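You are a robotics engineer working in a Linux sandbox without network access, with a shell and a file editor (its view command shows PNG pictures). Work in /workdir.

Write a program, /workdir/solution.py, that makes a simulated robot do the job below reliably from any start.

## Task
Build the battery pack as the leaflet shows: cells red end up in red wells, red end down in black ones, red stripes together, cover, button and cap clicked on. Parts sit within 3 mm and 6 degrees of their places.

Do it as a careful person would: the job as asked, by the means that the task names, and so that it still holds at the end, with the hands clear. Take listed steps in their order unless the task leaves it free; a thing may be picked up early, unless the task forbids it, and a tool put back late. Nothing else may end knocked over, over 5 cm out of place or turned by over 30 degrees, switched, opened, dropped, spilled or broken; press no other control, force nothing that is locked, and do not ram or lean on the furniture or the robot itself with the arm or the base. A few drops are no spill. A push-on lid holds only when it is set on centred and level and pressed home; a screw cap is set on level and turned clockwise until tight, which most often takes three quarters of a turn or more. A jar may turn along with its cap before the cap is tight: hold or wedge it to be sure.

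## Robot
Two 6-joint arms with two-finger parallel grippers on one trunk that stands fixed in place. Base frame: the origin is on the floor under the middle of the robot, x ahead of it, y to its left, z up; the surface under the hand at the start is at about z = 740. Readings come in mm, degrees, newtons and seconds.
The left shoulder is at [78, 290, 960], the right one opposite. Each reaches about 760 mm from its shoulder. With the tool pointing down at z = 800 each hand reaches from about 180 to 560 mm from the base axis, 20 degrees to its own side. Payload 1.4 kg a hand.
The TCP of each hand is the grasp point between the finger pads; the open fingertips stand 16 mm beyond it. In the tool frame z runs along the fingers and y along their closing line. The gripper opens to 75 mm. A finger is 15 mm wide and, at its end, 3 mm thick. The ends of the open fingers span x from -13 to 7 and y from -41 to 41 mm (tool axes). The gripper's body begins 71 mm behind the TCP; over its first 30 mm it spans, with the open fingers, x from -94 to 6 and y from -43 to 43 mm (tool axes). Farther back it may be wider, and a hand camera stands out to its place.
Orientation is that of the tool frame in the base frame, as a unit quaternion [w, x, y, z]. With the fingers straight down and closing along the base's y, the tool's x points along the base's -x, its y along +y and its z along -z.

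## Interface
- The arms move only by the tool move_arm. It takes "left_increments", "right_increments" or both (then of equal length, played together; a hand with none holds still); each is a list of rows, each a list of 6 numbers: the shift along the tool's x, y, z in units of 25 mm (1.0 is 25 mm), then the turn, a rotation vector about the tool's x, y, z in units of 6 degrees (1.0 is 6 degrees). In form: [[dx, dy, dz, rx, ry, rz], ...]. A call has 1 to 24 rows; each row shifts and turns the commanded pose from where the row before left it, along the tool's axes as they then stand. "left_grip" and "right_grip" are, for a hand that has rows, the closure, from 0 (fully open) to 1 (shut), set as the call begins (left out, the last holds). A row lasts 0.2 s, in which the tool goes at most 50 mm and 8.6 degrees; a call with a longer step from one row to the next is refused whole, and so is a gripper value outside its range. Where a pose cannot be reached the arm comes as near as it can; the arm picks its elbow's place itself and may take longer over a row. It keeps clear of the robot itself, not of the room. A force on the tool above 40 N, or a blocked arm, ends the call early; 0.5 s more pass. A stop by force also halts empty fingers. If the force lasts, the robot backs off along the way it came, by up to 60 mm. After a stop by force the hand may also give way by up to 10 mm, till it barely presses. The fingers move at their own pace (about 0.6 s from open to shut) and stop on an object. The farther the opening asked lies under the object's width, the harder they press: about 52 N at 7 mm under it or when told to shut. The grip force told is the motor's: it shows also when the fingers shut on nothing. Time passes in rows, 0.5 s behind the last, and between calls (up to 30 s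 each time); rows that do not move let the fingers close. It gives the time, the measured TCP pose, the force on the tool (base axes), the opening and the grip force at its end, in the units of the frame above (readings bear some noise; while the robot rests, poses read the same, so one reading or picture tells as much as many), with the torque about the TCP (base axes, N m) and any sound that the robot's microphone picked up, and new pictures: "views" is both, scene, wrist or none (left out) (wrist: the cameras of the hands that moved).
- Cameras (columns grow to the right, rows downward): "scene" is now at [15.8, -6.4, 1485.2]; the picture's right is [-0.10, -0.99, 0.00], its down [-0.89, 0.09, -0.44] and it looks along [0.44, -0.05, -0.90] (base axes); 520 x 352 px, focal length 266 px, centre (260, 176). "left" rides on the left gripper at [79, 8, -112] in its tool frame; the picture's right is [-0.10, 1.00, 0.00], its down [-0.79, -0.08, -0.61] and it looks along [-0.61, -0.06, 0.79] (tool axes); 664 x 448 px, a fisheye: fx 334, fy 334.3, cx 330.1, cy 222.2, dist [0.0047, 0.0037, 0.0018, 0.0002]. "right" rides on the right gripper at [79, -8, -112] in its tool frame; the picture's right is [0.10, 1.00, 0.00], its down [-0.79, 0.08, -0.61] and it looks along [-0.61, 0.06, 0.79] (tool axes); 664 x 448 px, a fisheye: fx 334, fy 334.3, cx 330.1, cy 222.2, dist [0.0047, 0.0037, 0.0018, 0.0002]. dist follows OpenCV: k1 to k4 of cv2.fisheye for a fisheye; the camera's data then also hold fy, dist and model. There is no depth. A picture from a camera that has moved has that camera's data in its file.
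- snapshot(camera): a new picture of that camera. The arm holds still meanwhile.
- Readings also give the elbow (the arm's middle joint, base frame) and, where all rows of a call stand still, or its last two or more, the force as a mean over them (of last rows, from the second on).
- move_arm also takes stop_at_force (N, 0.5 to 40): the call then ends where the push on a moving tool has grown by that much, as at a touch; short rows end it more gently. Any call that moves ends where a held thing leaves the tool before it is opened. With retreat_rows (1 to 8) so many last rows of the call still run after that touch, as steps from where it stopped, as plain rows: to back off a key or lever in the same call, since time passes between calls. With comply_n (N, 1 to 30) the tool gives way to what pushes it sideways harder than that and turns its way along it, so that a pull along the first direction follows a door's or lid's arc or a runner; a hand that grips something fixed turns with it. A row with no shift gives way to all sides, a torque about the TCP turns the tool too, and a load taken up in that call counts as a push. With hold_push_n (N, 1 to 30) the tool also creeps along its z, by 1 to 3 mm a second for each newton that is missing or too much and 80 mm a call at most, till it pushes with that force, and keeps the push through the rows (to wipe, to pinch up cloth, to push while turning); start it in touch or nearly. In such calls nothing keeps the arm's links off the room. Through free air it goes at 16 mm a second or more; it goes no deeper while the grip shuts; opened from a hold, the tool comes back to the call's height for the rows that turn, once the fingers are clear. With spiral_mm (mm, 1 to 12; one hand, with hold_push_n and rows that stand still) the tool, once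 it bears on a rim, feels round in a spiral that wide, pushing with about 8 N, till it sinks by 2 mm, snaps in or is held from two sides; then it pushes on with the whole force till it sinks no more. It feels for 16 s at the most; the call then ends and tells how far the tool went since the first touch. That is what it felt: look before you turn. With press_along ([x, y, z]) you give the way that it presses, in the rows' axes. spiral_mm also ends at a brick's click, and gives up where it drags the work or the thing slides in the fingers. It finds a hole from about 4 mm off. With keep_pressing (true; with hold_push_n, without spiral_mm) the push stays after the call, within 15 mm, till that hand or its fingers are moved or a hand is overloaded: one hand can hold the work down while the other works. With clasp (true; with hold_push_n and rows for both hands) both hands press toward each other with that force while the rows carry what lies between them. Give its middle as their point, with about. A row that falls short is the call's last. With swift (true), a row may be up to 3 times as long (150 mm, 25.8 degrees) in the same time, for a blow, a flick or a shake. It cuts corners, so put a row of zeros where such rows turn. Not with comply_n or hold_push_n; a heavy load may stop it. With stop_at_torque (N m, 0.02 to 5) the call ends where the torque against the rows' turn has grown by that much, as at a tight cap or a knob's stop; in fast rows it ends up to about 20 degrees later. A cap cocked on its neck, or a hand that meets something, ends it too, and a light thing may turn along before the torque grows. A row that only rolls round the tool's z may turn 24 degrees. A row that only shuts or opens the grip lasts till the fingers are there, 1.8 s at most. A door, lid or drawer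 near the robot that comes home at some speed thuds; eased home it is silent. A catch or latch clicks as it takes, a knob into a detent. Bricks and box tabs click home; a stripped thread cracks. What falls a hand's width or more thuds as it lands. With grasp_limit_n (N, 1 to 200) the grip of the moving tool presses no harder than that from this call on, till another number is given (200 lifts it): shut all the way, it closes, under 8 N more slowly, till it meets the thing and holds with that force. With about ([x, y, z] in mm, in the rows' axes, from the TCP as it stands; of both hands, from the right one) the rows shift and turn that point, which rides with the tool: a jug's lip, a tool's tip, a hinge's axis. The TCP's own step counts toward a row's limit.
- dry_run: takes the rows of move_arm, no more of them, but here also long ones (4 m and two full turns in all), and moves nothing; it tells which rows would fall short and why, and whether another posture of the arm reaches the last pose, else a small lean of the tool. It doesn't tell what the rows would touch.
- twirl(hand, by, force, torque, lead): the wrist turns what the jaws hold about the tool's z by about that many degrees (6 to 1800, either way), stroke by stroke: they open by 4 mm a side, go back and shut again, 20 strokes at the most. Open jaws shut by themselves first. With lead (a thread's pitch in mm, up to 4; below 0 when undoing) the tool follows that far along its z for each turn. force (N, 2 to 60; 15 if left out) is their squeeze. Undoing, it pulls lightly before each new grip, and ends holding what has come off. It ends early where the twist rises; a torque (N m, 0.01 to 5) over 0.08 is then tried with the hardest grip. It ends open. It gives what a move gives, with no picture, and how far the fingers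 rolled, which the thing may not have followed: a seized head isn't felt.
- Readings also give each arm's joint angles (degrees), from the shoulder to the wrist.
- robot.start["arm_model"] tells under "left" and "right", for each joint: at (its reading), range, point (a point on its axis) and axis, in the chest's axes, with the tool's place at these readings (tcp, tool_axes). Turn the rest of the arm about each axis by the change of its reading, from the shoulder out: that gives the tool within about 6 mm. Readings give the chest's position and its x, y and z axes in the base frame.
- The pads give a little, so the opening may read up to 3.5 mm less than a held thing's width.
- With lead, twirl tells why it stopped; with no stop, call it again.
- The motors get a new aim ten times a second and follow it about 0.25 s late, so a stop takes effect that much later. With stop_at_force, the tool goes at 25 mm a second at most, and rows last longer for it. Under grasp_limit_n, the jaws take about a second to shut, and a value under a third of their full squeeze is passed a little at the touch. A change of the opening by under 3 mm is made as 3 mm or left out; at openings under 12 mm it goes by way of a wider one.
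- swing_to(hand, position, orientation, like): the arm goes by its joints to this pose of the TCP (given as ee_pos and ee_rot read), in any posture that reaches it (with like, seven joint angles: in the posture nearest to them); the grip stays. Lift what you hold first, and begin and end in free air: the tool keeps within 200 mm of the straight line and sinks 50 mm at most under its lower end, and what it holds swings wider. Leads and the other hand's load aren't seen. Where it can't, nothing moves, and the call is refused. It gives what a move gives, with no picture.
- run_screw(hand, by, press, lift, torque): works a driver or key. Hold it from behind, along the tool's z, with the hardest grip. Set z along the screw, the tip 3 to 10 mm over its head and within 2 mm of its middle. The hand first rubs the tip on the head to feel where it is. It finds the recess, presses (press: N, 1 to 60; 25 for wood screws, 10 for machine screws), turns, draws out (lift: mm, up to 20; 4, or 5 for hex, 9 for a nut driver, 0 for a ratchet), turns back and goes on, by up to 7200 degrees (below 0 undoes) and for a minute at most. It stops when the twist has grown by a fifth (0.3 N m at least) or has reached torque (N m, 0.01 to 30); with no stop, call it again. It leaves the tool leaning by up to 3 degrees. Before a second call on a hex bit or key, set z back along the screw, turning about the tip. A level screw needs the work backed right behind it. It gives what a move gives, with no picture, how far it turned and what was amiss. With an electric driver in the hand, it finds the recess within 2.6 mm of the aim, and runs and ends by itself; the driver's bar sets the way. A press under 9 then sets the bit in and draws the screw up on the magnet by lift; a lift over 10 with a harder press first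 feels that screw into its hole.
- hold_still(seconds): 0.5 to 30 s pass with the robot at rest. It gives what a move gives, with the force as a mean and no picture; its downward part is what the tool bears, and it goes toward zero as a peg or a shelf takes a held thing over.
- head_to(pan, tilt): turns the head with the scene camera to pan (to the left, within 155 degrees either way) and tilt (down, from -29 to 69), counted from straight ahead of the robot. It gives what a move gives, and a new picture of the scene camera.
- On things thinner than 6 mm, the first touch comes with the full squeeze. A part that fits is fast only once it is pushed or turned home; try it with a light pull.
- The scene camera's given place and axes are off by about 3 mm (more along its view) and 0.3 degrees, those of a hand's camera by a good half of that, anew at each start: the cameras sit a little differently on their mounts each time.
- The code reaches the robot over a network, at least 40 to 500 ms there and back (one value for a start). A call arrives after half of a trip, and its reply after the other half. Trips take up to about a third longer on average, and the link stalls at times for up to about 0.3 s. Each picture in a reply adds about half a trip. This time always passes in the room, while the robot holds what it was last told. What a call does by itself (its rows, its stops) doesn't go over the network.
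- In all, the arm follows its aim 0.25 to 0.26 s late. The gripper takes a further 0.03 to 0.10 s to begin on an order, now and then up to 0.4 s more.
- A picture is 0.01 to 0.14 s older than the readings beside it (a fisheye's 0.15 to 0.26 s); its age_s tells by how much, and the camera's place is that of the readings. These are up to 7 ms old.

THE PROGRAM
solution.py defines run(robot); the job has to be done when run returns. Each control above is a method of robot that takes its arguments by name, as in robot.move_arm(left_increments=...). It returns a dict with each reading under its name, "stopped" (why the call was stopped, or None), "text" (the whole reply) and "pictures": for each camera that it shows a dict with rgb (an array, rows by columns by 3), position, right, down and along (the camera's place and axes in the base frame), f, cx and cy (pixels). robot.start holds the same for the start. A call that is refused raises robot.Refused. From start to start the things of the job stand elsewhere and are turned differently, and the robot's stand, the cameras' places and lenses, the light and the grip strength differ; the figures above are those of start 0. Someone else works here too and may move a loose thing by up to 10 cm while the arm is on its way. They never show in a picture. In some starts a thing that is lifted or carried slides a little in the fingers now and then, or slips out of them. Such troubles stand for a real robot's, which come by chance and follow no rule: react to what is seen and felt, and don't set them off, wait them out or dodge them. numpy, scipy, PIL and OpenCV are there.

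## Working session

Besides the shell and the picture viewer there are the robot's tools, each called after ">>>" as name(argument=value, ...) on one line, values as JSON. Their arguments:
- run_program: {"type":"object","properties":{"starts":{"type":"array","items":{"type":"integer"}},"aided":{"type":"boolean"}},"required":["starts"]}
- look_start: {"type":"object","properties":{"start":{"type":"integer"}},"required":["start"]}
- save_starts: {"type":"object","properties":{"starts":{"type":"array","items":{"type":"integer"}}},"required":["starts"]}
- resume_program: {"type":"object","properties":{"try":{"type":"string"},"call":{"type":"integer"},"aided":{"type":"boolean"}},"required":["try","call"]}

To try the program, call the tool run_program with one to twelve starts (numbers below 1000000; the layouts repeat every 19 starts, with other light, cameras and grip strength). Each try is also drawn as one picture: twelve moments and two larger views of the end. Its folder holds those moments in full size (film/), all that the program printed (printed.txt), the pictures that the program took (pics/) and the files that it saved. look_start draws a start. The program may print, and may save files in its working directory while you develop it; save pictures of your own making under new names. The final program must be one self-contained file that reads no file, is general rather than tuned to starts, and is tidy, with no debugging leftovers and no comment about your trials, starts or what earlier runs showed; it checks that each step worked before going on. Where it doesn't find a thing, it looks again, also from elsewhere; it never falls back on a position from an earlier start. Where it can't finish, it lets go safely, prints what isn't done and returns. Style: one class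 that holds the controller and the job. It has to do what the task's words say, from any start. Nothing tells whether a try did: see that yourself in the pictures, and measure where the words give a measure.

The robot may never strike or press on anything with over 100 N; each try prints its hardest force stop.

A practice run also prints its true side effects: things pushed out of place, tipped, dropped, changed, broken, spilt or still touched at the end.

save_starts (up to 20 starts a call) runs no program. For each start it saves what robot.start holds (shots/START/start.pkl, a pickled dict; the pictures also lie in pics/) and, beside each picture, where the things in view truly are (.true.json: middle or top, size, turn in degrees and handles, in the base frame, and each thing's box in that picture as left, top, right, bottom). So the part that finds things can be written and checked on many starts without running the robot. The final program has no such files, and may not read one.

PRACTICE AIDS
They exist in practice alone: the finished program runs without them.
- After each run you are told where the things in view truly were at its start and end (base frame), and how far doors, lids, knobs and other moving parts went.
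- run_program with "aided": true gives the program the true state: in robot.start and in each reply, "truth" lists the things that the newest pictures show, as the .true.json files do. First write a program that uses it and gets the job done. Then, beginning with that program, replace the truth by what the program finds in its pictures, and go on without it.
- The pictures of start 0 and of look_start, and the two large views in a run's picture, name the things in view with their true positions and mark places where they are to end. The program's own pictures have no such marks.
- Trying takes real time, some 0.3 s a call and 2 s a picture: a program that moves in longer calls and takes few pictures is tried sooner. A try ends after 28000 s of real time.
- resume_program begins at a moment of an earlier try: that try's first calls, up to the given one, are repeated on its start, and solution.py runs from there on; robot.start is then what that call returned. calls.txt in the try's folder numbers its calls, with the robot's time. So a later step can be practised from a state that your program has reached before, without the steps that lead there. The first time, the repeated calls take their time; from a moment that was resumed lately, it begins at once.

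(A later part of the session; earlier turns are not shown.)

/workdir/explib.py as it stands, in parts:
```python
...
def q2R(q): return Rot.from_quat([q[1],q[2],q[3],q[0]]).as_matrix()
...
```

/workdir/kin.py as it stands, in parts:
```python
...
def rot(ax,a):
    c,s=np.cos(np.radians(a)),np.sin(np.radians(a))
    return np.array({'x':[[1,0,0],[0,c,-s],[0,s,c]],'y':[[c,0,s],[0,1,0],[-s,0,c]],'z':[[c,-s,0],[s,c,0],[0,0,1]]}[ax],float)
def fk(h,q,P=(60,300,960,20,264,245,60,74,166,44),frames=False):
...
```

>>> run_program(starts=[12,5], aided=true)

```text
start 12: the program ran to its end; ended at 294 s after 200 calls; force stops 0; side effects: none; picture: runs/004_start12/film.png
truly, at the start (base frame, mm): cell cradle middle [205.0, 415.0, 763.0], turned 119.0 degrees; lithium cell middle [284.0, 234.0, 784.0], turned -90.0 degrees; lithium cell middle [338.0, 234.0, 784.0], turned -90.0 degrees; lithium cell middle [284.0, 284.0, 784.0], turned -90.0 degrees; lithium cell middle [394.0, 278.0, 784.0], turned 29.0 degrees; lithium cell middle [284.0, 334.0, 784.0], turned -90.0 degrees; lithium cell middle [385.0, 330.0, 784.0], turned -174.0 degrees; lithium cell middle [284.0, 384.0, 784.0], turned -90.0 degrees; lithium cell middle [433.0, 393.0, 784.0], turned -1.0 degrees; lithium cell middle [315.0, 511.0, 772.0], turned 148.0 degrees; lithium cell middle [338.0, 434.0, 784.0], turned -90.0 degrees; contact carrier middle [456.0, -51.0, 767.0], turned 51.0 degrees; narrow bus bar middle [377.0, -289.0, 759.0], turned 156.0 degrees; wide bus bar middle [324.0, 25.0, 759.0], turned 175.0 degrees; wide bus bar middle [344.0, -234.0, 759.0], turned -5.0 degrees; circuit board middle [271.0, -71.0, 770.0], turned -90.0 degrees
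truly, at the end (base frame, mm): cell cradle middle [205.0, 415.0, 763.0], turned 119.0 degrees; lithium cell middle [284.0, 234.0, 784.0], turned -90.0 degrees; lithium cell middle [338.0, 234.0, 784.0], turned -90.0 degrees; lithium cell middle [284.0, 284.0, 784.0], turned -90.0 degrees; lithium cell middle [394.0, 278.0, 784.0], turned 29.0 degrees; lithium cell middle [284.0, 334.0, 784.0], turned -90.0 degrees; lithium cell middle [385.0, 330.0, 784.0], turned -174.0 degrees; lithium cell middle [284.0, 384.0, 784.0], turned -90.0 degrees; lithium cell middle [433.0, 393.0, 784.0], turned -1.0 degrees; lithium cell middle [315.0, 511.0, 772.0], turned 148.0 degrees; lithium cell middle [338.0, 434.0, 784.0], turned -90.0 degrees; contact carrier middle [456.0, -51.0, 767.0], turned 51.0 degrees; narrow bus bar middle [377.0, -289.0, 759.0], turned 156.0 degrees; wide bus bar middle [324.0, 25.0, 759.0], turned 175.0 degrees; wide bus bar middle [344.0, -234.0, 759.0], turned -5.0 degrees; circuit board middle [271.0, -71.0, 770.0], turned -90.0 degrees
 w 75.0 None
right t 246.4 aim [ 262.1 -182.9  900. ] err [-2.  -1.4 -4. ] [-0.6  0.5  0.2] F [-0.4, 0.0, -1.3] w 75.0 None
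right t 248.5 aim [ 276.5 -216.8  900. ] err [1.7 1.5 1.7] [ 0.3 -0.7  0.4] F [-2.7, 0.3, -0.4] w 75.0 None
right t 250.1 aim [ 276.5 -216.8  826.3] err [ 1.3 -0.2  1.9] [ 0.2 -0.2 -0. ] F [1.0, -0.2, 1.2] w 75.0 None
right t 251.8 aim [ 277.8 -217.   900. ] err [-1.  -0.5 -3.3] [-0.2  0.5 -0.1] F [-0.4, -0.1, -1.1] w 75.0 None
right t 254.1 aim [ 276.  -235.8  900. ] err [-1.9  1.2  1.5] [0.  0.2 0.6] F [-1.2, -0.2, -1.4] w 75.0 None
right t 256.5 aim [ 281.  -230.8  900. ] err [ 0.3  0.1 -0.3] [ 0.2 -0.  -0.2] F [1.7, 0.5, -0.2] w 75.0 None
right t 258.8 aim [ 307.  -212.9  900. ] err [ 0.4 -0.3  0.9] [ 0.  -0.1 -0.1] F [0.9, 0.7, 0.7] w 75.0 None
right t 260.3 aim [ 307.  -212.9  826.2] err [1.5 0.  0.9] [-0.1 -0.4 -0. ] F [-2.9, -1.5, -0.2] w 75.0 None
right t 262.1 aim [ 308.5 -212.9  900. ] err [-0.9 -0.6 -3.1] [-0.   0.6 -0.1] F [-1.1, -0.9, -1.5] w 75.0 None
right t 265.0 aim [ 330.5 -122.8  900. ] err [ 1.3 -2.2  2.6] [-0.5 -0.1 -0.8] F [-3.7, -2.2, -0.3] w 75.0 None
right t 268.0 aim [325.8   9.4 900. ] err [-2.4  0.4 -0.4] [-0.  -0.1 -0.1] F [-0.6, 0.8, 0.0] w 75.0 None
right t 269.5 aim [325.8   9.4 831.9] err [1.7 3.2 3.9] [ 0.3 -0.4  0.2] F [-2.8, -0.7, 0.7] w 75.0 None
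right t 271.3 aim [327.5  12.6 900. ] err [-0.1 -1.8 -5.9] [-0.3  0.3  0. ] F [2.3, 1.5, -0.9] w 75.0 None
right t 273.4 aim [302.8  34.5 900. ] err [-0.3 -0.4  3.7] [ 1.  -0.2  0.4] F [-1.6, -2.4, -1.4] w 75.0 None
right t 274.8 aim [302.8  34.5 830.5] err [0.5 1.8 2.1] [0.  0.  0.2] F [0.9, 1.3, 1.6] w 75.0 None
right t 276.7 aim [303.3  36.3 900. ] err [ 0.3 -0.3 -7. ] [-0.5  0.5  0.2] F [0.4, 0.5, -1.4] w 75.0 None
right t 279.1 aim [296.9  19.2 900. ] err [-3.   0.3  2.6] [-0.  -0.3  0.2] F [2.7, 3.1, -0.2] w 75.0 None
right t 281.6 aim [314.7  20.5 900. ] err [ 0.6 -1.2 -0.9] [ 0.1  0.4 -0.2] F [0.9, 1.7, -0.1] w 75.0 None
right t 283.2 aim [314.7  20.5 825.4] err [1.8 1.7 4.2] [ 0.4 -0.2 -0.1] F [0.9, 0.9, 1.3] w 75.0 None
right t 288.3 aim [316.5  22.2 920. ] err [-0.3 -0.5 -6.7] [-0.7  0.3  0. ] F [0.0, -3.0, -0.6] w 75.0 None
right t 290.3 aim [ 370.2 -159.1  927.9] err [-0.3 -0.9  2.6] [ 0.1 -0.5 -0.3] F [-2.1, -1.1, -1.0] w 75.0 None
right t 292.0 aim [ 338.  -321.5  948.8] err [ 0.5 -1.2  1.9] [-0.1  0.1 -0.1] F [1.0, 0.6, 0.3] w 75.0 None
right t 293.6 aim [ 250. -430.  970.] err [ 0.1 -0.1 -2.4] [0.  0.2 0.2] F [0.2, 0.0, -0.4] w 75.0 None

start 5: the program ran to its end; ended at 241 s after 223 calls; force stops 0; side effects: none; picture: runs/004_start5/film.png
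truly, at the start (base frame, mm): cell cradle middle [552.0, 181.0, 764.0], turned 119.0 degrees; lithium cell middle [384.0, 184.0, 784.0], turned -90.0 degrees; lithium cell middle [438.0, 184.0, 784.0], turned -90.0 degrees; lithium cell middle [384.0, 234.0, 784.0], turned -90.0 degrees; lithium cell middle [470.0, 231.0, 784.0], turned -98.0 degrees; lithium cell middle [335.0, 274.0, 784.0], turned 59.0 degrees; lithium cell middle [438.0, 284.0, 784.0], turned -90.0 degrees; lithium cell middle [384.0, 334.0, 784.0], turned -90.0 degrees; lithium cell middle [438.0, 334.0, 784.0], turned -90.0 degrees; lithium cell middle [360.0, 432.0, 784.0], turned 14.0 degrees; lithium cell middle [438.0, 384.0, 784.0], turned -90.0 degrees; contact carrier middle [486.0, -125.0, 767.0], turned 23.0 degrees; narrow bus bar middle [337.0, -352.0, 759.0], turned -115.0 degrees; wide bus bar middle [333.0, -236.0, 759.0], turned -88.0 degrees; wide bus bar middle [331.0, -294.0, 759.0], turned -52.0 degrees; circuit board middle [371.0, -121.0, 770.0], turned -90.0 degrees
truly, at the end (base frame, mm): cell cradle middle [552.0, 181.0, 764.0], turned 119.0 degrees; lithium cell middle [384.0, 184.0, 784.0], turned -90.0 degrees; lithium cell middle [438.0, 184.0, 784.0], turned -90.0 degrees; lithium cell middle [384.0, 234.0, 784.0], turned -90.0 degrees; lithium cell middle [470.0, 231.0, 784.0], turned -98.0 degrees; lithium cell middle [335.0, 274.0, 784.0], turned 59.0 degrees; lithium cell middle [438.0, 284.0, 784.0], turned -90.0 degrees; lithium cell middle [384.0, 334.0, 784.0], turned -90.0 degrees; lithium cell middle [438.0, 334.0, 784.0], turned -90.0 degrees; lithium cell middle [360.0, 432.0, 784.0], turned 14.0 degrees; lithium cell middle [438.0, 384.0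, 784.0], turned -90.0 degrees; contact carrier middle [486.0, -125.0, 767.0], turned 23.0 degrees; narrow bus bar middle [337.0, -352.0, 759.0], turned -115.0 degrees; wide bus bar middle [333.0, -236.0, 759.0], turned -88.0 degrees; wide bus bar middle [331.0, -294.0, 759.0], turned -52.0 degrees; circuit board middle [371.0, -121.0, 770.0], turned -90.0 degrees
m [ 331.5 -252.7  820.3] err [0.1 1.1 2.7] [-0.1 -0.5  0.2] F [0.4, -0.5, 1.6] w 75.0 None
right t 208.3 aim [ 331.6 -251.6  900. ] err [-1.2 -1.5 -4.5] [ 0.1  1.1 -0.2] F [0.3, 1.1, -2.2] w 75.0 None
right t 210.3 aim [ 342.6 -233.5  900. ] err [0.9 1.1 1.6] [ 0.4 -0.5  0.3] F [-4.7, -0.1, -0.3] w 75.0 None
right t 211.4 aim [ 342.6 -233.5  819.6] err [ 1.6 -0.   1.9] [ 0.1 -0.4  0. ] F [0.0, 0.2, 0.9] w 75.0 None
right t 212.5 aim [ 344.2 -233.5  900. ] err [-1.1  1.4 -2.7] [-0.1  0.6  0. ] F [0.8, -1.1, -1.4] w 75.0 None
right t 214.0 aim [ 359.5 -240.3  900. ] err [-0.7 -1.9  0.7] [-0.1 -0.2 -0. ] F [-5.2, -1.5, -1.1] w 75.0 None
right t 215.2 aim [ 359.5 -240.3  814.3] err [0.9 0.2 4. ] [-0.1 -0.4  0.1] F [0.5, -0.2, 1.0] w 75.0 None
right t 216.3 aim [ 360.4 -240.1  900. ] err [-1.   0.  -5.5] [-0.1  0.7 -0. ] F [-3.5, -1.2, -1.3] w 75.0 None
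right t 218.3 aim [ 335.1 -308.5  900. ] err [3.3 0.5 0.9] [-0.2 -0.2 -0.5] F [1.1, -0.2, 0.4] w 75.0 None
right t 220.2 aim [ 328.5 -345.8  900. ] err [-0.3  0.   0.4] [ 0.1 -0.  -0.1] F [0.1, -0.1, -0.6] w 75.0 None
right t 221.4 aim [ 328.5 -345.8  819.9] err [-0.6 -0.8  0.6] [-0.  -0.3  0.3] F [0.6, 0.0, 1.3] w 75.0 None
right t 222.4 aim [ 327.9 -346.6  900. ] err [-1.5  0.2 -3.7] [ 0.   0.5 -0.1] F [-0.7, 1.2, -1.6] w 75.0 None
right t 224.4 aim [ 308.7 -363.4  900. ] err [1.  0.2 2.3] [ 0.2 -0.3  0.2] F [1.1, -0.3, 0.2] w 75.0 None
right t 226.6 aim [ 317.8 -364.2  900. ] err [-0.4 -0.5  0.4] [ 0.1  0.  -0.2] F [2.4, -0.7, 1.0] w 75.0 None
right t 227.8 aim [ 317.8 -364.2  826.9] err [ 2.2 -0.   1.6] [-0.2 -0.4  0.1] F [0.1, -0.1, 1.9] w 75.0 None
right t 228.8 aim [ 320.  -364.2  900. ] err [-1.9  1.2 -3. ] [0.3 0.5 0.2] F [-2.0, -1.0, -1.6] w 75.0 None
right t 231.0 aim [ 323.4 -349.2  900. ] err [ 0.5 -0.1  0.9] [-0.  -0.3 -0.1] F [-1.4, 0.6, -1.4] w 75.0 None
right t 232.9 aim [ 338.8 -361.7  900. ] err [-0.7 -0.2  0.2] [0.2 0.1 0.2] F [-3.4, 0.9, -0.4] w 75.0 None
right t 234.2 aim [ 338.8 -361.7  817.6] err [ 2.6 -1.   3. ] [-0.1 -0.1 -0. ] F [3.0, -0.7, -0.1] w 75.0 None
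right t 235.6 aim [ 341.4 -362.7  920. ] err [-2.   0.8 -6.3] [ 0.   0.3 -0.2] F [-0.6, -0.6, -0.8] w 75.0 None
right t 237.4 aim [ 302.4 -369.9  935.8] err [1.5 0.  0.5] [-0.6  0.2 -0.4] F [-0.7, 0.3, 0.1] w 75.0 None
right t 239.2 aim [ 269.3 -394.8  955.8] err [ 0.5 -0.1  0.5] [ 0.1 -0.1  0.3] F [3.6, -1.2, 1.6] w 75.0 None
right t 240.9 aim [ 250. -430.  970.] err [ 0.1 -0.8  0. ] [-0.2  0.  -0.1] F [2.2, 0.0, 1.4] w 75.0 None
```

```bash
cd /workdir; ls runs; ls runs/*start12/pics/*.png | wc -l
```

```text
002_start1
003_start10
004_start12
004_start5
47
```

```bash
cd /workdir; ls -l --time-style=full-iso runs/004_start*/log.pkl; cat > crop.py <<'E'
import sys,cv2,numpy as np
# usage: crop.py out cols scale x0 y0 x1 y1 files...
out,cols,sc=sys.argv[1],int(sys.argv[2]),float(sys.argv[3]); x0,y0,x1,y1=map(int,sys.argv[4:8])
ims=[]
for k,f in enumerate(sys.argv[8:]):
    i=cv2.imread(f)
    if 'left' in f or 'right' in f: i=i[::-1,::-1]
    i=i[y0:y1,x0:x1]; i=(255*(i/255.)**.7).astype('u1')
    i=cv2.resize(i,None,fx=sc,fy=sc,interpolation=cv2.INTER_CUBIC if sc>1 else cv2.INTER_AREA)
    cv2.putText(i,f.split('/')[-1][:-4],(5,15),0,.5,(0,255,255)); ims.append(i)
while len(ims)%cols: ims.append(ims[0]*0)
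cv2.imwrite(out,np.vstack([np.hstack(ims[i:i+cols]) for i in range(0,len(ims),cols)]))
E
F=($(ls runs/004_start12/pics/*right.png)); python3 crop.py v/a.png 4 1.5 170 210 490 448 ${F[@]:9:15}
```

```text
-rw-r--r-- 1 agent agent 41702158 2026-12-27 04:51:56.602652256 +0000 runs/004_start12/log.pkl
-rw-r--r-- 1 agent agent 47143620 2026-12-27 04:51:17.594650611 +0000 runs/004_start5/log.pkl
```

View /workdir/v/a.png

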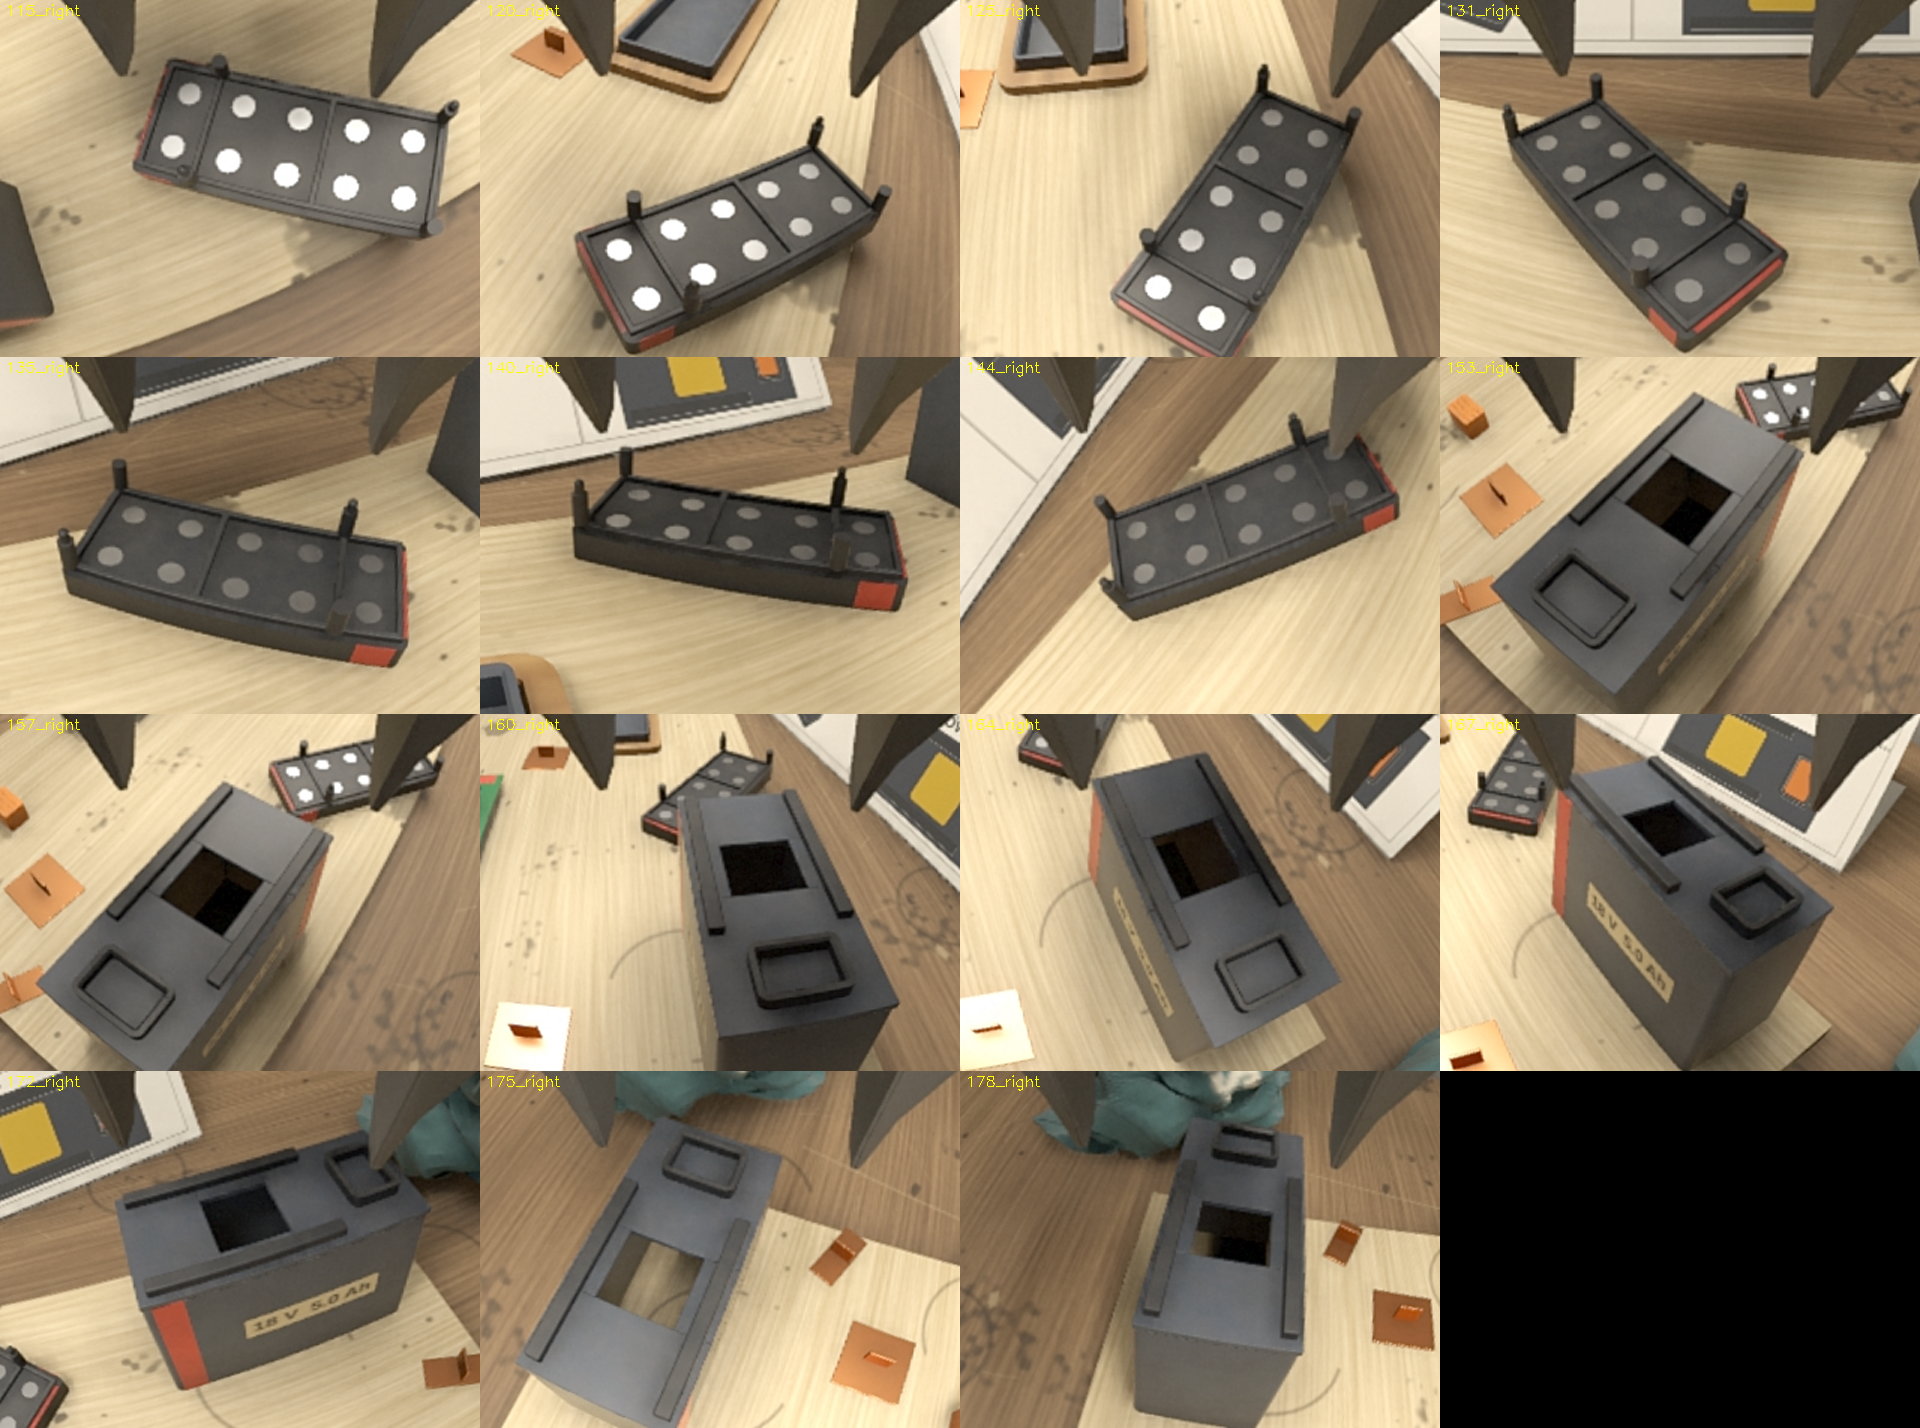

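```bash
cd /workdir
cat > ba.py <<'E'
import pickle,sys,numpy as np,cv2
from scipy.spatial.transform import Rotation as Rot
from scipy.optimize import least_squares
from scipy.sparse import lil_matrix
from explib import q2R
def load(run):
    L=pickle.load(open(f'runs/{run}/log.pkl','rb')); V=[]; last=None
    for r in L:
        if 'clock' in r: last=r
        for c,p in (r.get('pictures') or {}).items():
            if c=='scene': continue
            V.append(dict(h=c,p=p,q=np.delete(last[c+'_joint angles'],2),tp=np.array(last[c+'_ee_pos']),tR=q2R(last[c+'_ee_rot']),
              c=np.array(p['position']),R=Rot.from_matrix(np.array([p['right'],p['down'],p['along']]).T).as_matrix()))
    return V,L
OFF=0.
def proj(p,Xc):
    r=np.hypot(Xc[...,0],Xc[...,1])+1e-9;t=np.arctan2(r,Xc[...,2]);k=p['dist'];t2=t*t
    d=t*(1+t2*(k[0]+t2*(k[1]+t2*(k[2]+t2*k[3]))))/r
    return np.stack([Xc[...,0]*d*p['f']+p['cx']-OFF,Xc[...,1]*d*p['fy']+p['cy']-OFF],-1)
def rays(p,uv):
    x=(uv[...,0]-p['cx']+OFF)/p['f'];y=(uv[...,1]-p['cy']+OFF)/p['fy'];d=np.hypot(x,y)+1e-12;t=d.copy();k=p['dist']
    for i in range(6): t2=t*t;t=d/(1+t2*(k[0]+t2*(k[1]+t2*(k[2]+t2*k[3]))))
    s=np.sin(t)/d
    return np.stack([x*s,y*s,np.cos(t)],-1)
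def gmask(h):
    m=np.zeros((448,664),'u1')
    P=np.array([[235,285],[255,285],[240,125],[405,85],[405,270],[428,270],[545,125],[480,0],[160,0],[95,125]])
    if h=='right': P[:,0]=664-P[:,0]
    cv2.fillPoly(m,[P],1); m=cv2.dilate(m,np.ones((15,15)))
    y,x=np.mgrid[:448,:664]; m[np.hypot(x-330,y-222)>350]=1
    return m[::-1,::-1].copy()
def ortho(v,s=1.6,W=300,z=752,cen=None):
    if cen is None:
        a=v['R'][:,2]; cen=v['c'][:2]+a[:2]/np.linalg.norm(a[:2])*120
    g=np.arange(-W,W,1/s);X,Y=np.meshgrid(cen[0]-g,cen[1]-g,indexing='ij')
    P=np.stack([X,Y,np.full_like(X,z)],-1)
    uv=proj(v['p'],(P-v['c'])@v['R']).astype('f4')
    im=cv2.remap(v['p']['rgb'],uv[...,0],uv[...,1],cv2.INTER_CUBIC)
    ok=cv2.remap(1-gmask(v['h']),uv[...,0],uv[...,1],cv2.INTER_NEAREST)
    D=P-v['c']; ok[np.hypot(D[...,0],D[...,1])>2.2*np.abs(D[...,2])]=0
    return im,ok,P,uv
if __name__=='__main__':
  for run in sys.argv[1:]:
    V,L=load(run)
    sift=cv2.SIFT_create(contrastThreshold=0.012,edgeThreshold=8)
    for it in range(2):
        for v in V:
            im,ok,P,uv=ortho(v); g=cv2.cvtColor(im,cv2.COLOR_RGB2GRAY)
            kp=sift.detect(g,cv2.erode(ok,np.ones((15,15))))
            kp=list({(round(k.pt[0],1),round(k.pt[1],1)):k for k in kp if 2.5<k.size<25}.values())
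            for k in kp:k.angle=0
            kp,de=sift.compute(g,kp); pt=np.array([k.pt for k in kp],'f4')
            v['de']=de; v['w']=cv2.remap(P.astype('f4'),pt[:,0][None],pt[:,1][None],1)[0]; v['uv']=proj(v['p'],(v['w']-v['c'])@v['R']); v['ray']=rays(v['p'],v['uv'])
        M=[]
        for i,a in enumerate(V):
            for j,b in enumerate(V[:i]):
                D=np.linalg.norm(a['w'][:,None,:2]-b['w'][None,:,:2],axis=2)
                E=(a['de']**2).sum(1)[:,None]+(b['de']**2).sum(1)[None]-2*a['de']@b['de'].T
                E[D>60]=1e9
                o=np.argsort(E,1)[:,:2]; r=np.arange(len(E)); ok=(E[r,o[:,0]]<.5*E[r,o[:,1]])&(E[r,o[:,0]]<250**2)
                if it: ok&=D[r,o[:,0]]<25
                ia,ib=r[ok],o[ok,0]
                if len(ia)<10: continue
                H,inl=cv2.findHomography(a['w'][ia,:2],b['w'][ib,:2],cv2.RANSAC,3 if it==0 else 8)
                if H is None or inl.sum()<8: continue
                inl=inl[:,0]>0
                M+=[(i,j,x,y) for x,y in zip(ia[inl],ib[inl])]
        M=np.array(M); ra=np.array([V[i]['ray'][x] for i,j,x,y in M]); rb=np.array([V[j]['ray'][y] for i,j,x,y in M])
        c0=np.array([v['c'] for v in V]);R0=np.array([v['R'] for v in V])
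        if it==0: ck,Rk=c0.copy(),R0.copy()
        pcb=[t['centre'] for t in L[0]['truth'] if t['name']=='circuit board'][0]
        w=np.array([V[i]['w'][x] for i,j,x,y in M]); bx=w[:,0]-pcb[0]-79; by=w[:,1]-pcb[1]-160
        onb=(abs(bx)<130)&(abs(by)<385)&~((by>110)&(bx<10))&~((abs(by)<85)&(abs(bx-32)<50))&~((abs(by+160)<70)&(abs(bx+79)<40))
        def poses(x):
            x=x.reshape(-1,6); return c0+x[:,:3],Rot.from_rotvec(x[:,3:]/200).as_matrix()@R0
        def f(x,full=False):
            c,R=poses(x); A=np.einsum('nij,nj->ni',R[M[:,0]],ra);B=np.einsum('nij,nj->ni',R[M[:,1]],rb);ca,cb=c[M[:,0]],c[M[:,1]]
            ta=(752-ca[:,2])/A[:,2];tb=(752-cb[:,2])/B[:,2]
            d=(ca+A*ta[:,None]-cb-B*tb[:,None])[:,:2]*(334/np.hypot(ta,tb))[:,None]*onb[:,None]
            n=np.cross(A,B); bl=cb-ca; e=(n*bl).sum(1)/np.sqrt((np.cross(A,bl)**2).sum(1)+(np.cross(B,bl)**2).sum(1))*334*~onb
            if full: return d,e
            return np.r_[np.c_[d,e].ravel(),np.c_[(c-ck)/200,Rot.from_matrix(R@Rk.transpose(0,2,1)).as_rotvec()/3].ravel()]
        x=np.zeros(6*len(V)); 
        for sc in (10,3,1,.6,.5,.5,.5,.5):
            r=f(x); wt=1/np.sqrt(1+np.repeat((r[:3*len(M)].reshape(-1,3)**2).sum(1),3)/sc**2); wt=np.r_[wt,np.ones(6*len(V))*3]
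            J=np.array([(f(x+np.eye(len(x))[k]*1e-3)-r)*1e3*wt for k in range(len(x))],'f8').T
            x=x-np.linalg.solve(J.T@J,J.T@(r*wt))
        d,e=f(x,True); print(run,len(M),'median res',np.median(np.linalg.norm(d[onb],axis=1)),np.median(abs(e[~onb])))
        c,R=poses(x)
        for k,v in enumerate(V): v['c'],v['R']=c[k],R[k]; v['n']=((M[:,:2]==k).any(1)&onb&(np.linalg.norm(d,axis=1)<1)).sum()
    for k,v in enumerate(V):
        v['ck'],v['Rk']=ck[k],Rk[k]
        for n in('de','w','uv','ray'): del v[n]
        if k%3==0: print(k,v['h'],v['n'],v['q'].round(),(v['c']-ck[k]).round(1),np.degrees(Rot.from_matrix(v['R']@Rk[k].T).as_rotvec()).round(1))
    pickle.dump(V,open(f'{run}_V.pkl','wb'))
E
time python3 ba.py 004_start12 004_start5
```

```text
004_start12 22233 median res 0.27844102626402506 0.1541148473879455
004_start12 27834 median res 0.31033595897308097 0.17889552228043004
0 right 1134 [-19.   6. 102.  72.  91. -19.] [-5.8  3.6  1.1] [2.1 0.3 1.7]
3 left 434 [ 41.  45.  80.  65.  91. -91.] [ 2.6  5.5 -0.1] [ 1.2 -0.4 -0. ]
6 left 267 [ 34.  11. 134.  -0.  79. -21.] [ 0.4  6.4 -2.1] [1.1 0.5 0.3]
9 left 263 [  8. -34. 157.  25. 104. -28.] [ 2.9  4.3 -3.1] [0.1 0.  0.1]
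12 right 348 [ 50.  49.  74.  33. 100.  24.] [ 3.6 -9.6 -0.9] [-2.1  1.3  2. ]
15 right 773 [ 45.  44.  83.  71.  79. -28.] [ 7.1 -1.6  0.3] [0.8 1.4 1.2]
18 right 1146 [ 42.  24. 108.  41.  85.  18.] [ 2.2 -5.2  2.5] [-0.4  1.3  1.8]
21 right 756 [ 32.  38.  86.  44.  72. -67.] [ 3.9 -3.  -1.7] [-0.2  0.5  2. ]
24 right 491 [ 36.  47.  74.  49. 114.  68.] [-3.7 -4.6  1.4] [-0.9  2.8  1.6]
27 right 826 [  15.   28.   89.   63.   83. -103.] [ 0.9  1.1 -2.3] [0.9 1.  1.8]
30 right 1335 [ 21.  22.  95.  49.  98. -36.] [-0.8 -3.5  0.5] [0.  1.8 1.8]
33 right 580 [ 6. 29. 86. 66. 99. 84.] [-6.5  4.5  4.8] [1.4 1.8 1.8]
36 right 415 [  6.   5. 138.  30.  98. -15.] [-3.4  1.9  2.9] [1.  1.6 2. ]
39 right 1136 [  13.    7.  134.   48.   65. -108.] [ 2.5  4.1 -1.4] [ 1.6 -0.3  1.3]
42 right 489 [ 58.  29. 104.  28.  92. -32.] [ 8.4 -5.2 -0.7] [-1.7  0.8  2. ]
004_start5 20030 median res 0.347124430703153 0.16877560805030595
004_start5 24739 median res 0.4051065350742711 0.197408664785508
0 right 361 [-29.   5. 103.  72.  91. -29.] [-1.3 -2.4 -4.3] [ 0.5 -2.1  1. ]
3 left 419 [ 34.  55.  60.  60.  80. -67.] [-0.2  1.5  0.8] [3.5 1.2 1.5]
6 left 422 [ 34.  58.  55.  65. 108.  79.] [ 4.1  3.8 -7.9] [3.5 1.2 1.1]
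9 left 469 [ 2. 30. 92. 56. 92. -2.] [ 3.9 -3.8  1.7] [2.  2.5 1.4]
12 left 104 [ 16.  57.  57.  62.  78. -78.] [-0.9 -0.4  3.3] [2.4 2.2 1.5]
15 left 16 [ 20.  55.  60.  49. 121.  48.] [ 4.  -0.4 -2.7] [2.8 1.9 1.7]
18 right 485 [ 39.  57.  55.  46.  77. -31.] [-2.2 -0.7  2. ] [ 0.2 -0.6  1. ]
21 right 361 [ 21.  27. 105.  38.  64. -42.] [-0.1 -1.1  2.9] [ 0.7 -1.2  1. ]
24 right 771 [ 37.  23. 116.  18. 108.   6.] [-1.8 -0.7  3.8] [ 0.7 -0.9  1.6]
27 right 471 [ 22.  43.  81.  53.  77. -78.] [0.1 2.5 5. ] [ 0.3 -1.   1.2]
30 right 258 [ 35.  35.  95.  27. 122.  22.] [-3.3  0.8  1. ] [ 0.5 -0.4  1.3]
33 right 894 [  7.  44.  62.  70.  80. -76.] [0.3 2.1 2.8] [ 0.7 -1.2  1.1]
36 right 391 [ -2.  37.  76.  50.  67. -40.] [0.8 0.4 1.9] [ 0.4 -1.5  1.5]
39 right 334 [ 12.  53.  47.  74. 108.  41.] [-1.9  0.8  1.7] [ 1.1 -0.7  0.8]
42 right 391 [  6.  12. 133.   5.  88. -12.] [-1.  -1.6  3.5] [ 0.5 -1.   1.3]
45 right 585 [  7.  11. 132.  21.  76. -12.] [-0.4 -1.5  3.1] [ 0.6 -1.7  1.1]
48 right 600 [-16.  -5. 150.   6.  88.   5.] [-1.3 -1.4  3.6] [ 0.3 -1.3  1.2]
real	4m13.549s
user	6m51.378s
sys	0m10.314s
```

```bash
cd /workdir; cat > em.py <<'E'
import pickle,numpy as np,sys
from kin import *
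from scipy.optimize import least_squares
np.set_printoptions(suppress=True,linewidth=200,precision=2)
def torq(h,q):
    p,R,F=fk(h,q,frames=True)
    ms=[(1,(F[1][0]+F[2][0])/2,1.3),(2,(F[2][0]+F[3][0])/2,1.0),(3,(F[3][0]+F[4][0])/2,.45),(4,F[4][0]+R[:,2]*25,.35),(5,p+R@[-35,0,-90],.7)]
    return np.array([sum(np.cross(c-F[j][0],[0,0,-9.81*m])@F[j][1] for k,c,m in ms if k>=j)/1000 for j in range(6)])
for run in ('004_start12','004_start5'):
    V=[v for v in pickle.load(open(run+'_V.pkl','rb')) if v['n']>80]
    for v in V:
        v['tau']=torq(v['h'],v['q']); p,R=fk(v['h'],v['q']); v['mp']=R.T@(v['ck']-p); v['mR']=R.T@v['Rk']
    for h in('left','right'): print(h,np.mean([v['mp'] for v in V if v['h']==h],0),Rot.from_matrix([v['mR'] for v in V if v['h']==h]).mean().as_rotvec(degrees=True))
    def f(x,split=False):
        g=x[:4]; out=[]
        for v in V:
            y=x[4:28] if v['h']=='left' else x[28:]
            p,R=fk(v['h'],v['q']+y[:6]+y[6:12]*v['tau']+y[18:24]*np.tanh(v['tau']/.1))
            c=p+R@(v['mp']+y[12:15]);Rc=R@Rot.from_rotvec(y[15:18],degrees=True).as_matrix()@v['mR']
            G=rot('z',g[2]); o=np.array([400,0,752.]); ct=G@(v['c']-o)*(1+g[3]/100)+o+[g[0],g[1],0]
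            out.append(np.r_[ct-c,Rot.from_matrix(G@v['R']@Rc.T).as_rotvec(degrees=True)])
        out=np.array(out)
        if split: return out
        s=np.r_[[3]*6,[1]*6,[2]*3,[.25]*3,[BL]*6]
        return np.r_[(out/[.7,.7,.7,.15,.15,.15]).ravel(),x[4:]/np.r_[s,s]]
    for BL in (1e-4,1):
        s=least_squares(f,np.zeros(52),loss='soft_l1'); x=s.x
        print(run,'gauge',x[:4]);print(x[4:28].reshape(4,6));print(x[28:].reshape(4,6));r=f(x,True);print('rms',r.std(0),'max',abs(r).max(0))
    print('tau range',np.min([v['tau'] for v in V],0),np.max([v['tau'] for v in V],0))
    V=pickle.load(open(run+'_V.pkl','rb'));g=x[:4];G=rot('z',g[2]); o=np.array([400,0,752.])
    for v in V: v['c']=G@(v['c']-o)*(1+g[3]/100)+o+[g[0],g[1],0]; v['R']=G@v['R']
    pickle.dump(V,open(run+'_W.pkl','wb'))
E
python3 em.py
```

```text
left [  78.69    7.59 -112.46] [-28.42 -31.36  91.7 ]
right [  78.87   -7.66 -111.64] [-30.57 -27.63  81.06]
004_start12 gauge [-4.46 -3.95  0.58  0.72]
[[ 0.36 -1.12 -0.31  0.62  1.02  0.98]
 [ 0.    0.11  0.16  0.41  0.85 -0.16]
 [ 2.16 -0.34  0.21 -0.12 -0.07  0.01]
 [ 0.   -0.   -0.    0.    0.   -0.  ]]
[[-0.62 -1.09  0.77  0.83 -1.15 -3.03]
 [ 0.    0.09 -0.    0.69  0.36  0.36]
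 [ 2.94  0.91 -2.57  0.04  0.07 -0.05]
 [-0.   -0.    0.    0.    0.    0.  ]]
rms [0.51 0.59 0.95 0.25 0.09 0.16] max [1.07 1.54 2.12 0.66 0.29 0.4 ]
004_start12 gauge [-4.44 -3.93  0.59  0.73]
[[ 0.36 -1.04 -0.36  0.58  1.03  1.01]
 [ 0.    0.11  0.18  0.23  0.14 -0.04]
 [ 2.19 -0.35  0.1  -0.12 -0.04  0.01]
 [ 0.   -0.11 -0.04  0.12  0.13 -0.46]]
[[-0.62 -0.96  0.75  0.84 -1.15 -3.03]
 [ 0.    0.08 -0.02  0.44 -0.13  0.04]
 [ 2.97  0.93 -2.52  0.04  0.06 -0.05]
 [-0.   -0.1   0.08  0.13  0.13  0.44]]
rms [0.48 0.6  0.94 0.25 0.08 0.16] max [0.99 1.48 2.1  0.66 0.2  0.4 ]
tau range [ 0.    0.89  3.52 -0.52 -0.32 -0.02] [ 0.   11.61  5.48  0.93  0.24  0.03]
left [  78.93    7.76 -112.29] [-28.42 -31.42  91.86]
right [  79.02   -8.17 -111.6 ] [-30.57 -27.77  81.19]
004_start5 gauge [-2.52  8.31  0.89  0.44]
[[-0.9   0.1   0.56  2.93  2.12  1.24]
 [-0.    0.02 -0.19  0.4   0.36  0.12]
 [-1.    0.31  3.74 -0.12 -0.2  -0.02]
 [-0.    0.    0.   -0.    0.    0.  ]]
[[ 1.31 -1.41  0.82 -0.86 -0.51 -0.61]
 [ 0.    0.1  -0.16  0.67 -0.   -0.15]
 [ 0.72 -0.02 -2.02 -0.04 -0.06 -0.01]
 [ 0.   -0.    0.    0.    0.   -0.  ]]
rms [0.62 0.68 1.33 0.3  0.15 0.14] max [1.65 1.66 5.26 0.87 0.34 0.43]
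004_start5 gauge [-2.42  8.33  0.88  0.47]
[[-0.91  0.13  0.37  2.96  2.13  1.22]
 [-0.    0.02 -0.17  0.43  0.13  0.05]
 [-0.96  0.3   3.75 -0.11 -0.2  -0.02]
 [ 0.    0.01  0.04 -0.03  0.05  0.52]]
[[ 1.31 -1.25  0.82 -0.89 -0.52 -0.6 ]
 [-0.    0.1  -0.18  0.55 -0.41 -0.02]
 [ 0.74 -0.04 -2.21 -0.03 -0.05 -0.01]
 [-0.   -0.13  0.09  0.07  0.08 -0.19]]
rms [0.62 0.67 1.33 0.29 0.14 0.14] max [1.69 1.61 5.18 0.88 0.35 0.41]
tau range [ 0.    3.71  3.85 -0.32 -0.28 -0.02] [ 0.   12.24  5.41  0.95  0.27  0.02]
```

```bash
cd /workdir; cat >> em.py <<'E'
    V=[v for v in pickle.load(open(run+'_V.pkl','rb')) if v['n']>80]
    for v,rr in zip(V,r): print(v['h'][0],v['n'],v['c'].round(),rr)
E
python3 em.py | grep -A44 "tau range" | head -46
```

```text
tau range [ 0.    0.89  3.52 -0.52 -0.32 -0.02] [ 0.   11.61  5.48  0.93  0.24  0.03]
r 1134 [ 214. -400. 1077.] [ 0.21 -0.32  0.53  0.66 -0.12 -0.15]
l 557 [ 245.  238. 1079.] [0.25 0.08 2.07 0.01 0.1  0.1 ]
l 477 [451. 194. 890.] [-0.18  0.45 -0.29 -0.06  0.05  0.07]
l 434 [466. 114. 930.] [-0.01  0.12  0.04 -0.07 -0.2   0.03]
l 551 [399. 187. 914.] [-0.04 -1.09 -0.08  0.05 -0.14 -0.16]
l 607 [410. 136. 943.] [-0.2  -0.12  0.39  0.22 -0.16  0.07]
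l 267 [288. 204. 875.] [ 0.28  0.18 -0.98  0.2  -0.04 -0.25]
l 296 [294.  12. 899.] [ 0.51  0.12 -0.32  0.33 -0.04  0.06]
l 263 [153. 367. 942.] [-0.07  0.26 -0.23 -0.28 -0.01 -0.13]
l 295 [138. 337. 962.] [-0.1   0.41  0.41 -0.18  0.04 -0.01]
l 288 [138. 336. 962.] [-0.39 -0.02 -0.17 -0.18 -0.08 -0.17]
r 348 [298.  26. 882.] [ 0.67 -0.88 -1.45 -0.16 -0.16 -0.06]
r 297 [236.  59. 872.] [ 0.05 -0.62 -2.1  -0.38  0.01  0.15]
r 692 [260. 120. 889.] [-0.96  0.06 -1.65 -0.29 -0.1   0.06]
r 773 [ 310. -131.  950.] [-0.31  1.01  0.49 -0.34 -0.17 -0.19]
r 956 [270. -76. 960.] [ 0.54  0.01 -0.47 -0.35 -0.03 -0.4 ]
r 742 [ 169. -166.  868.] [-0.02 -1.38 -0.97 -0.3  -0.11  0.21]
r 1146 [ 221. -111.  945.] [ 0.25 -0.51 -0.41 -0.25 -0.02 -0.21]
r 674 [187. -49. 920.] [ 0.3   0.45 -0.49 -0.11 -0.    0.09]
r 946 [492. -71. 940.] [-0.66  0.45 -0.33 -0.17 -0.11 -0.03]
r 756 [ 466. -160.  916.] [-0.07  0.79  0.62 -0.16 -0.14  0.17]
r 634 [ 427. -126.  936.] [-0.03 -1.25  0.53 -0.05 -0.13 -0.23]
r 223 [339. -80. 903.] [-0.32  0.39  0.14  0.01 -0.1   0.16]
r 491 [360.  10. 891.] [ 0.52 -0.7   0.41  0.04 -0.09 -0.15]
r 744 [327.  37. 854.] [-0.18  0.   -0.77 -0.05  0.    0.05]
r 933 [358.  21. 917.] [-0.59  0.4  -0.13 -0.02 -0.14  0.15]
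r 826 [ 501. -292.  992.] [-0.99  0.66  0.99  0.07 -0.04 -0.04]
r 1002 [ 504. -284. 1003.] [-0.69 -1.48  1.16  0.05 -0.07 -0.26]
r 1170 [ 402. -346.  964.] [-0.09  0.44  0.19  0.23 -0.11  0.12]
r 1335 [ 370. -275. 1007.] [-0.33 -0.44 -0.15  0.17 -0.08 -0.13]
r 939 [ 324. -325.  960.] [ 0.26  0.54 -0.31  0.2  -0.07  0.22]
r 197 [ 318. -170.  983.] [-0.51  0.34  1.09  0.2  -0.12 -0.05]
r 580 [ 412. -145.  999.] [-0.29  0.78  2.09  0.25  0.03  0.  ]
r 597 [457. -75. 977.] [ 0.69 -1.    1.88  0.25 -0.13 -0.38]
r 484 [ 153. -362.  895.] [ 0.96 -0.19 -0.03  0.46 -0.01  0.1 ]
r 415 [ 197. -328.  930.] [0.83 0.35 0.1  0.32 0.03 0.08]
r 103 [ 250. -185.  872.] [ 0.68  0.18  0.5   0.34  0.03 -0.18]
r 1498 [ 339. -204.  940.] [-0.47 -0.59 -0.77 -0.42  0.11 -0.19]
r 1136 [ 347. -313.  893.] [ 0.43 -0.01  0.15  0.02  0.04 -0.05]
r 1333 [ 219. -220.  937.] [ 0.52  0.2   0.72  0.19  0.   -0.  ]
r 381 [ 380. -111.  878.] [-0.17 -0.12 -0.7  -0.33 -0.18  0.17]
r 489 [299. -75. 917.] [ 0.5  -0.74 -1.52 -0.41 -0.13  0.  ]
r 1234 [199.  21. 902.] [-0.9   0.17 -1.87 -0.26 -0.05  0.16]
left [  78.93    7.76 -112.29] [-28.42 -31.42  91.86]
--
```

```bash
cd /workdir
F=($(ls runs/004_start12/pics/*right.png)); G=($(ls runs/004_start5/pics/*left.png)); H=($(ls runs/004_start5/pics/*right.png)); python3 crop.py v/a.png 4 1.5 170 210 490 448 ${F[@]:1:2} ${F[@]:5:3} ${G[@]:11:5} ${H[@]:16:8:} 2>/dev/null; python3 crop.py v/a.png 4 1.5 170 210 490 448 ${F[@]:1:2} ${F[@]:5:2} ${G[@]:11:4} ${H[@]:16:4} ${H[@]:21:2} ${F[24]} ${F[27]}
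```

```text
bash: H[@]: 8:: arithmetic syntax error in expression (error token is ":")
```

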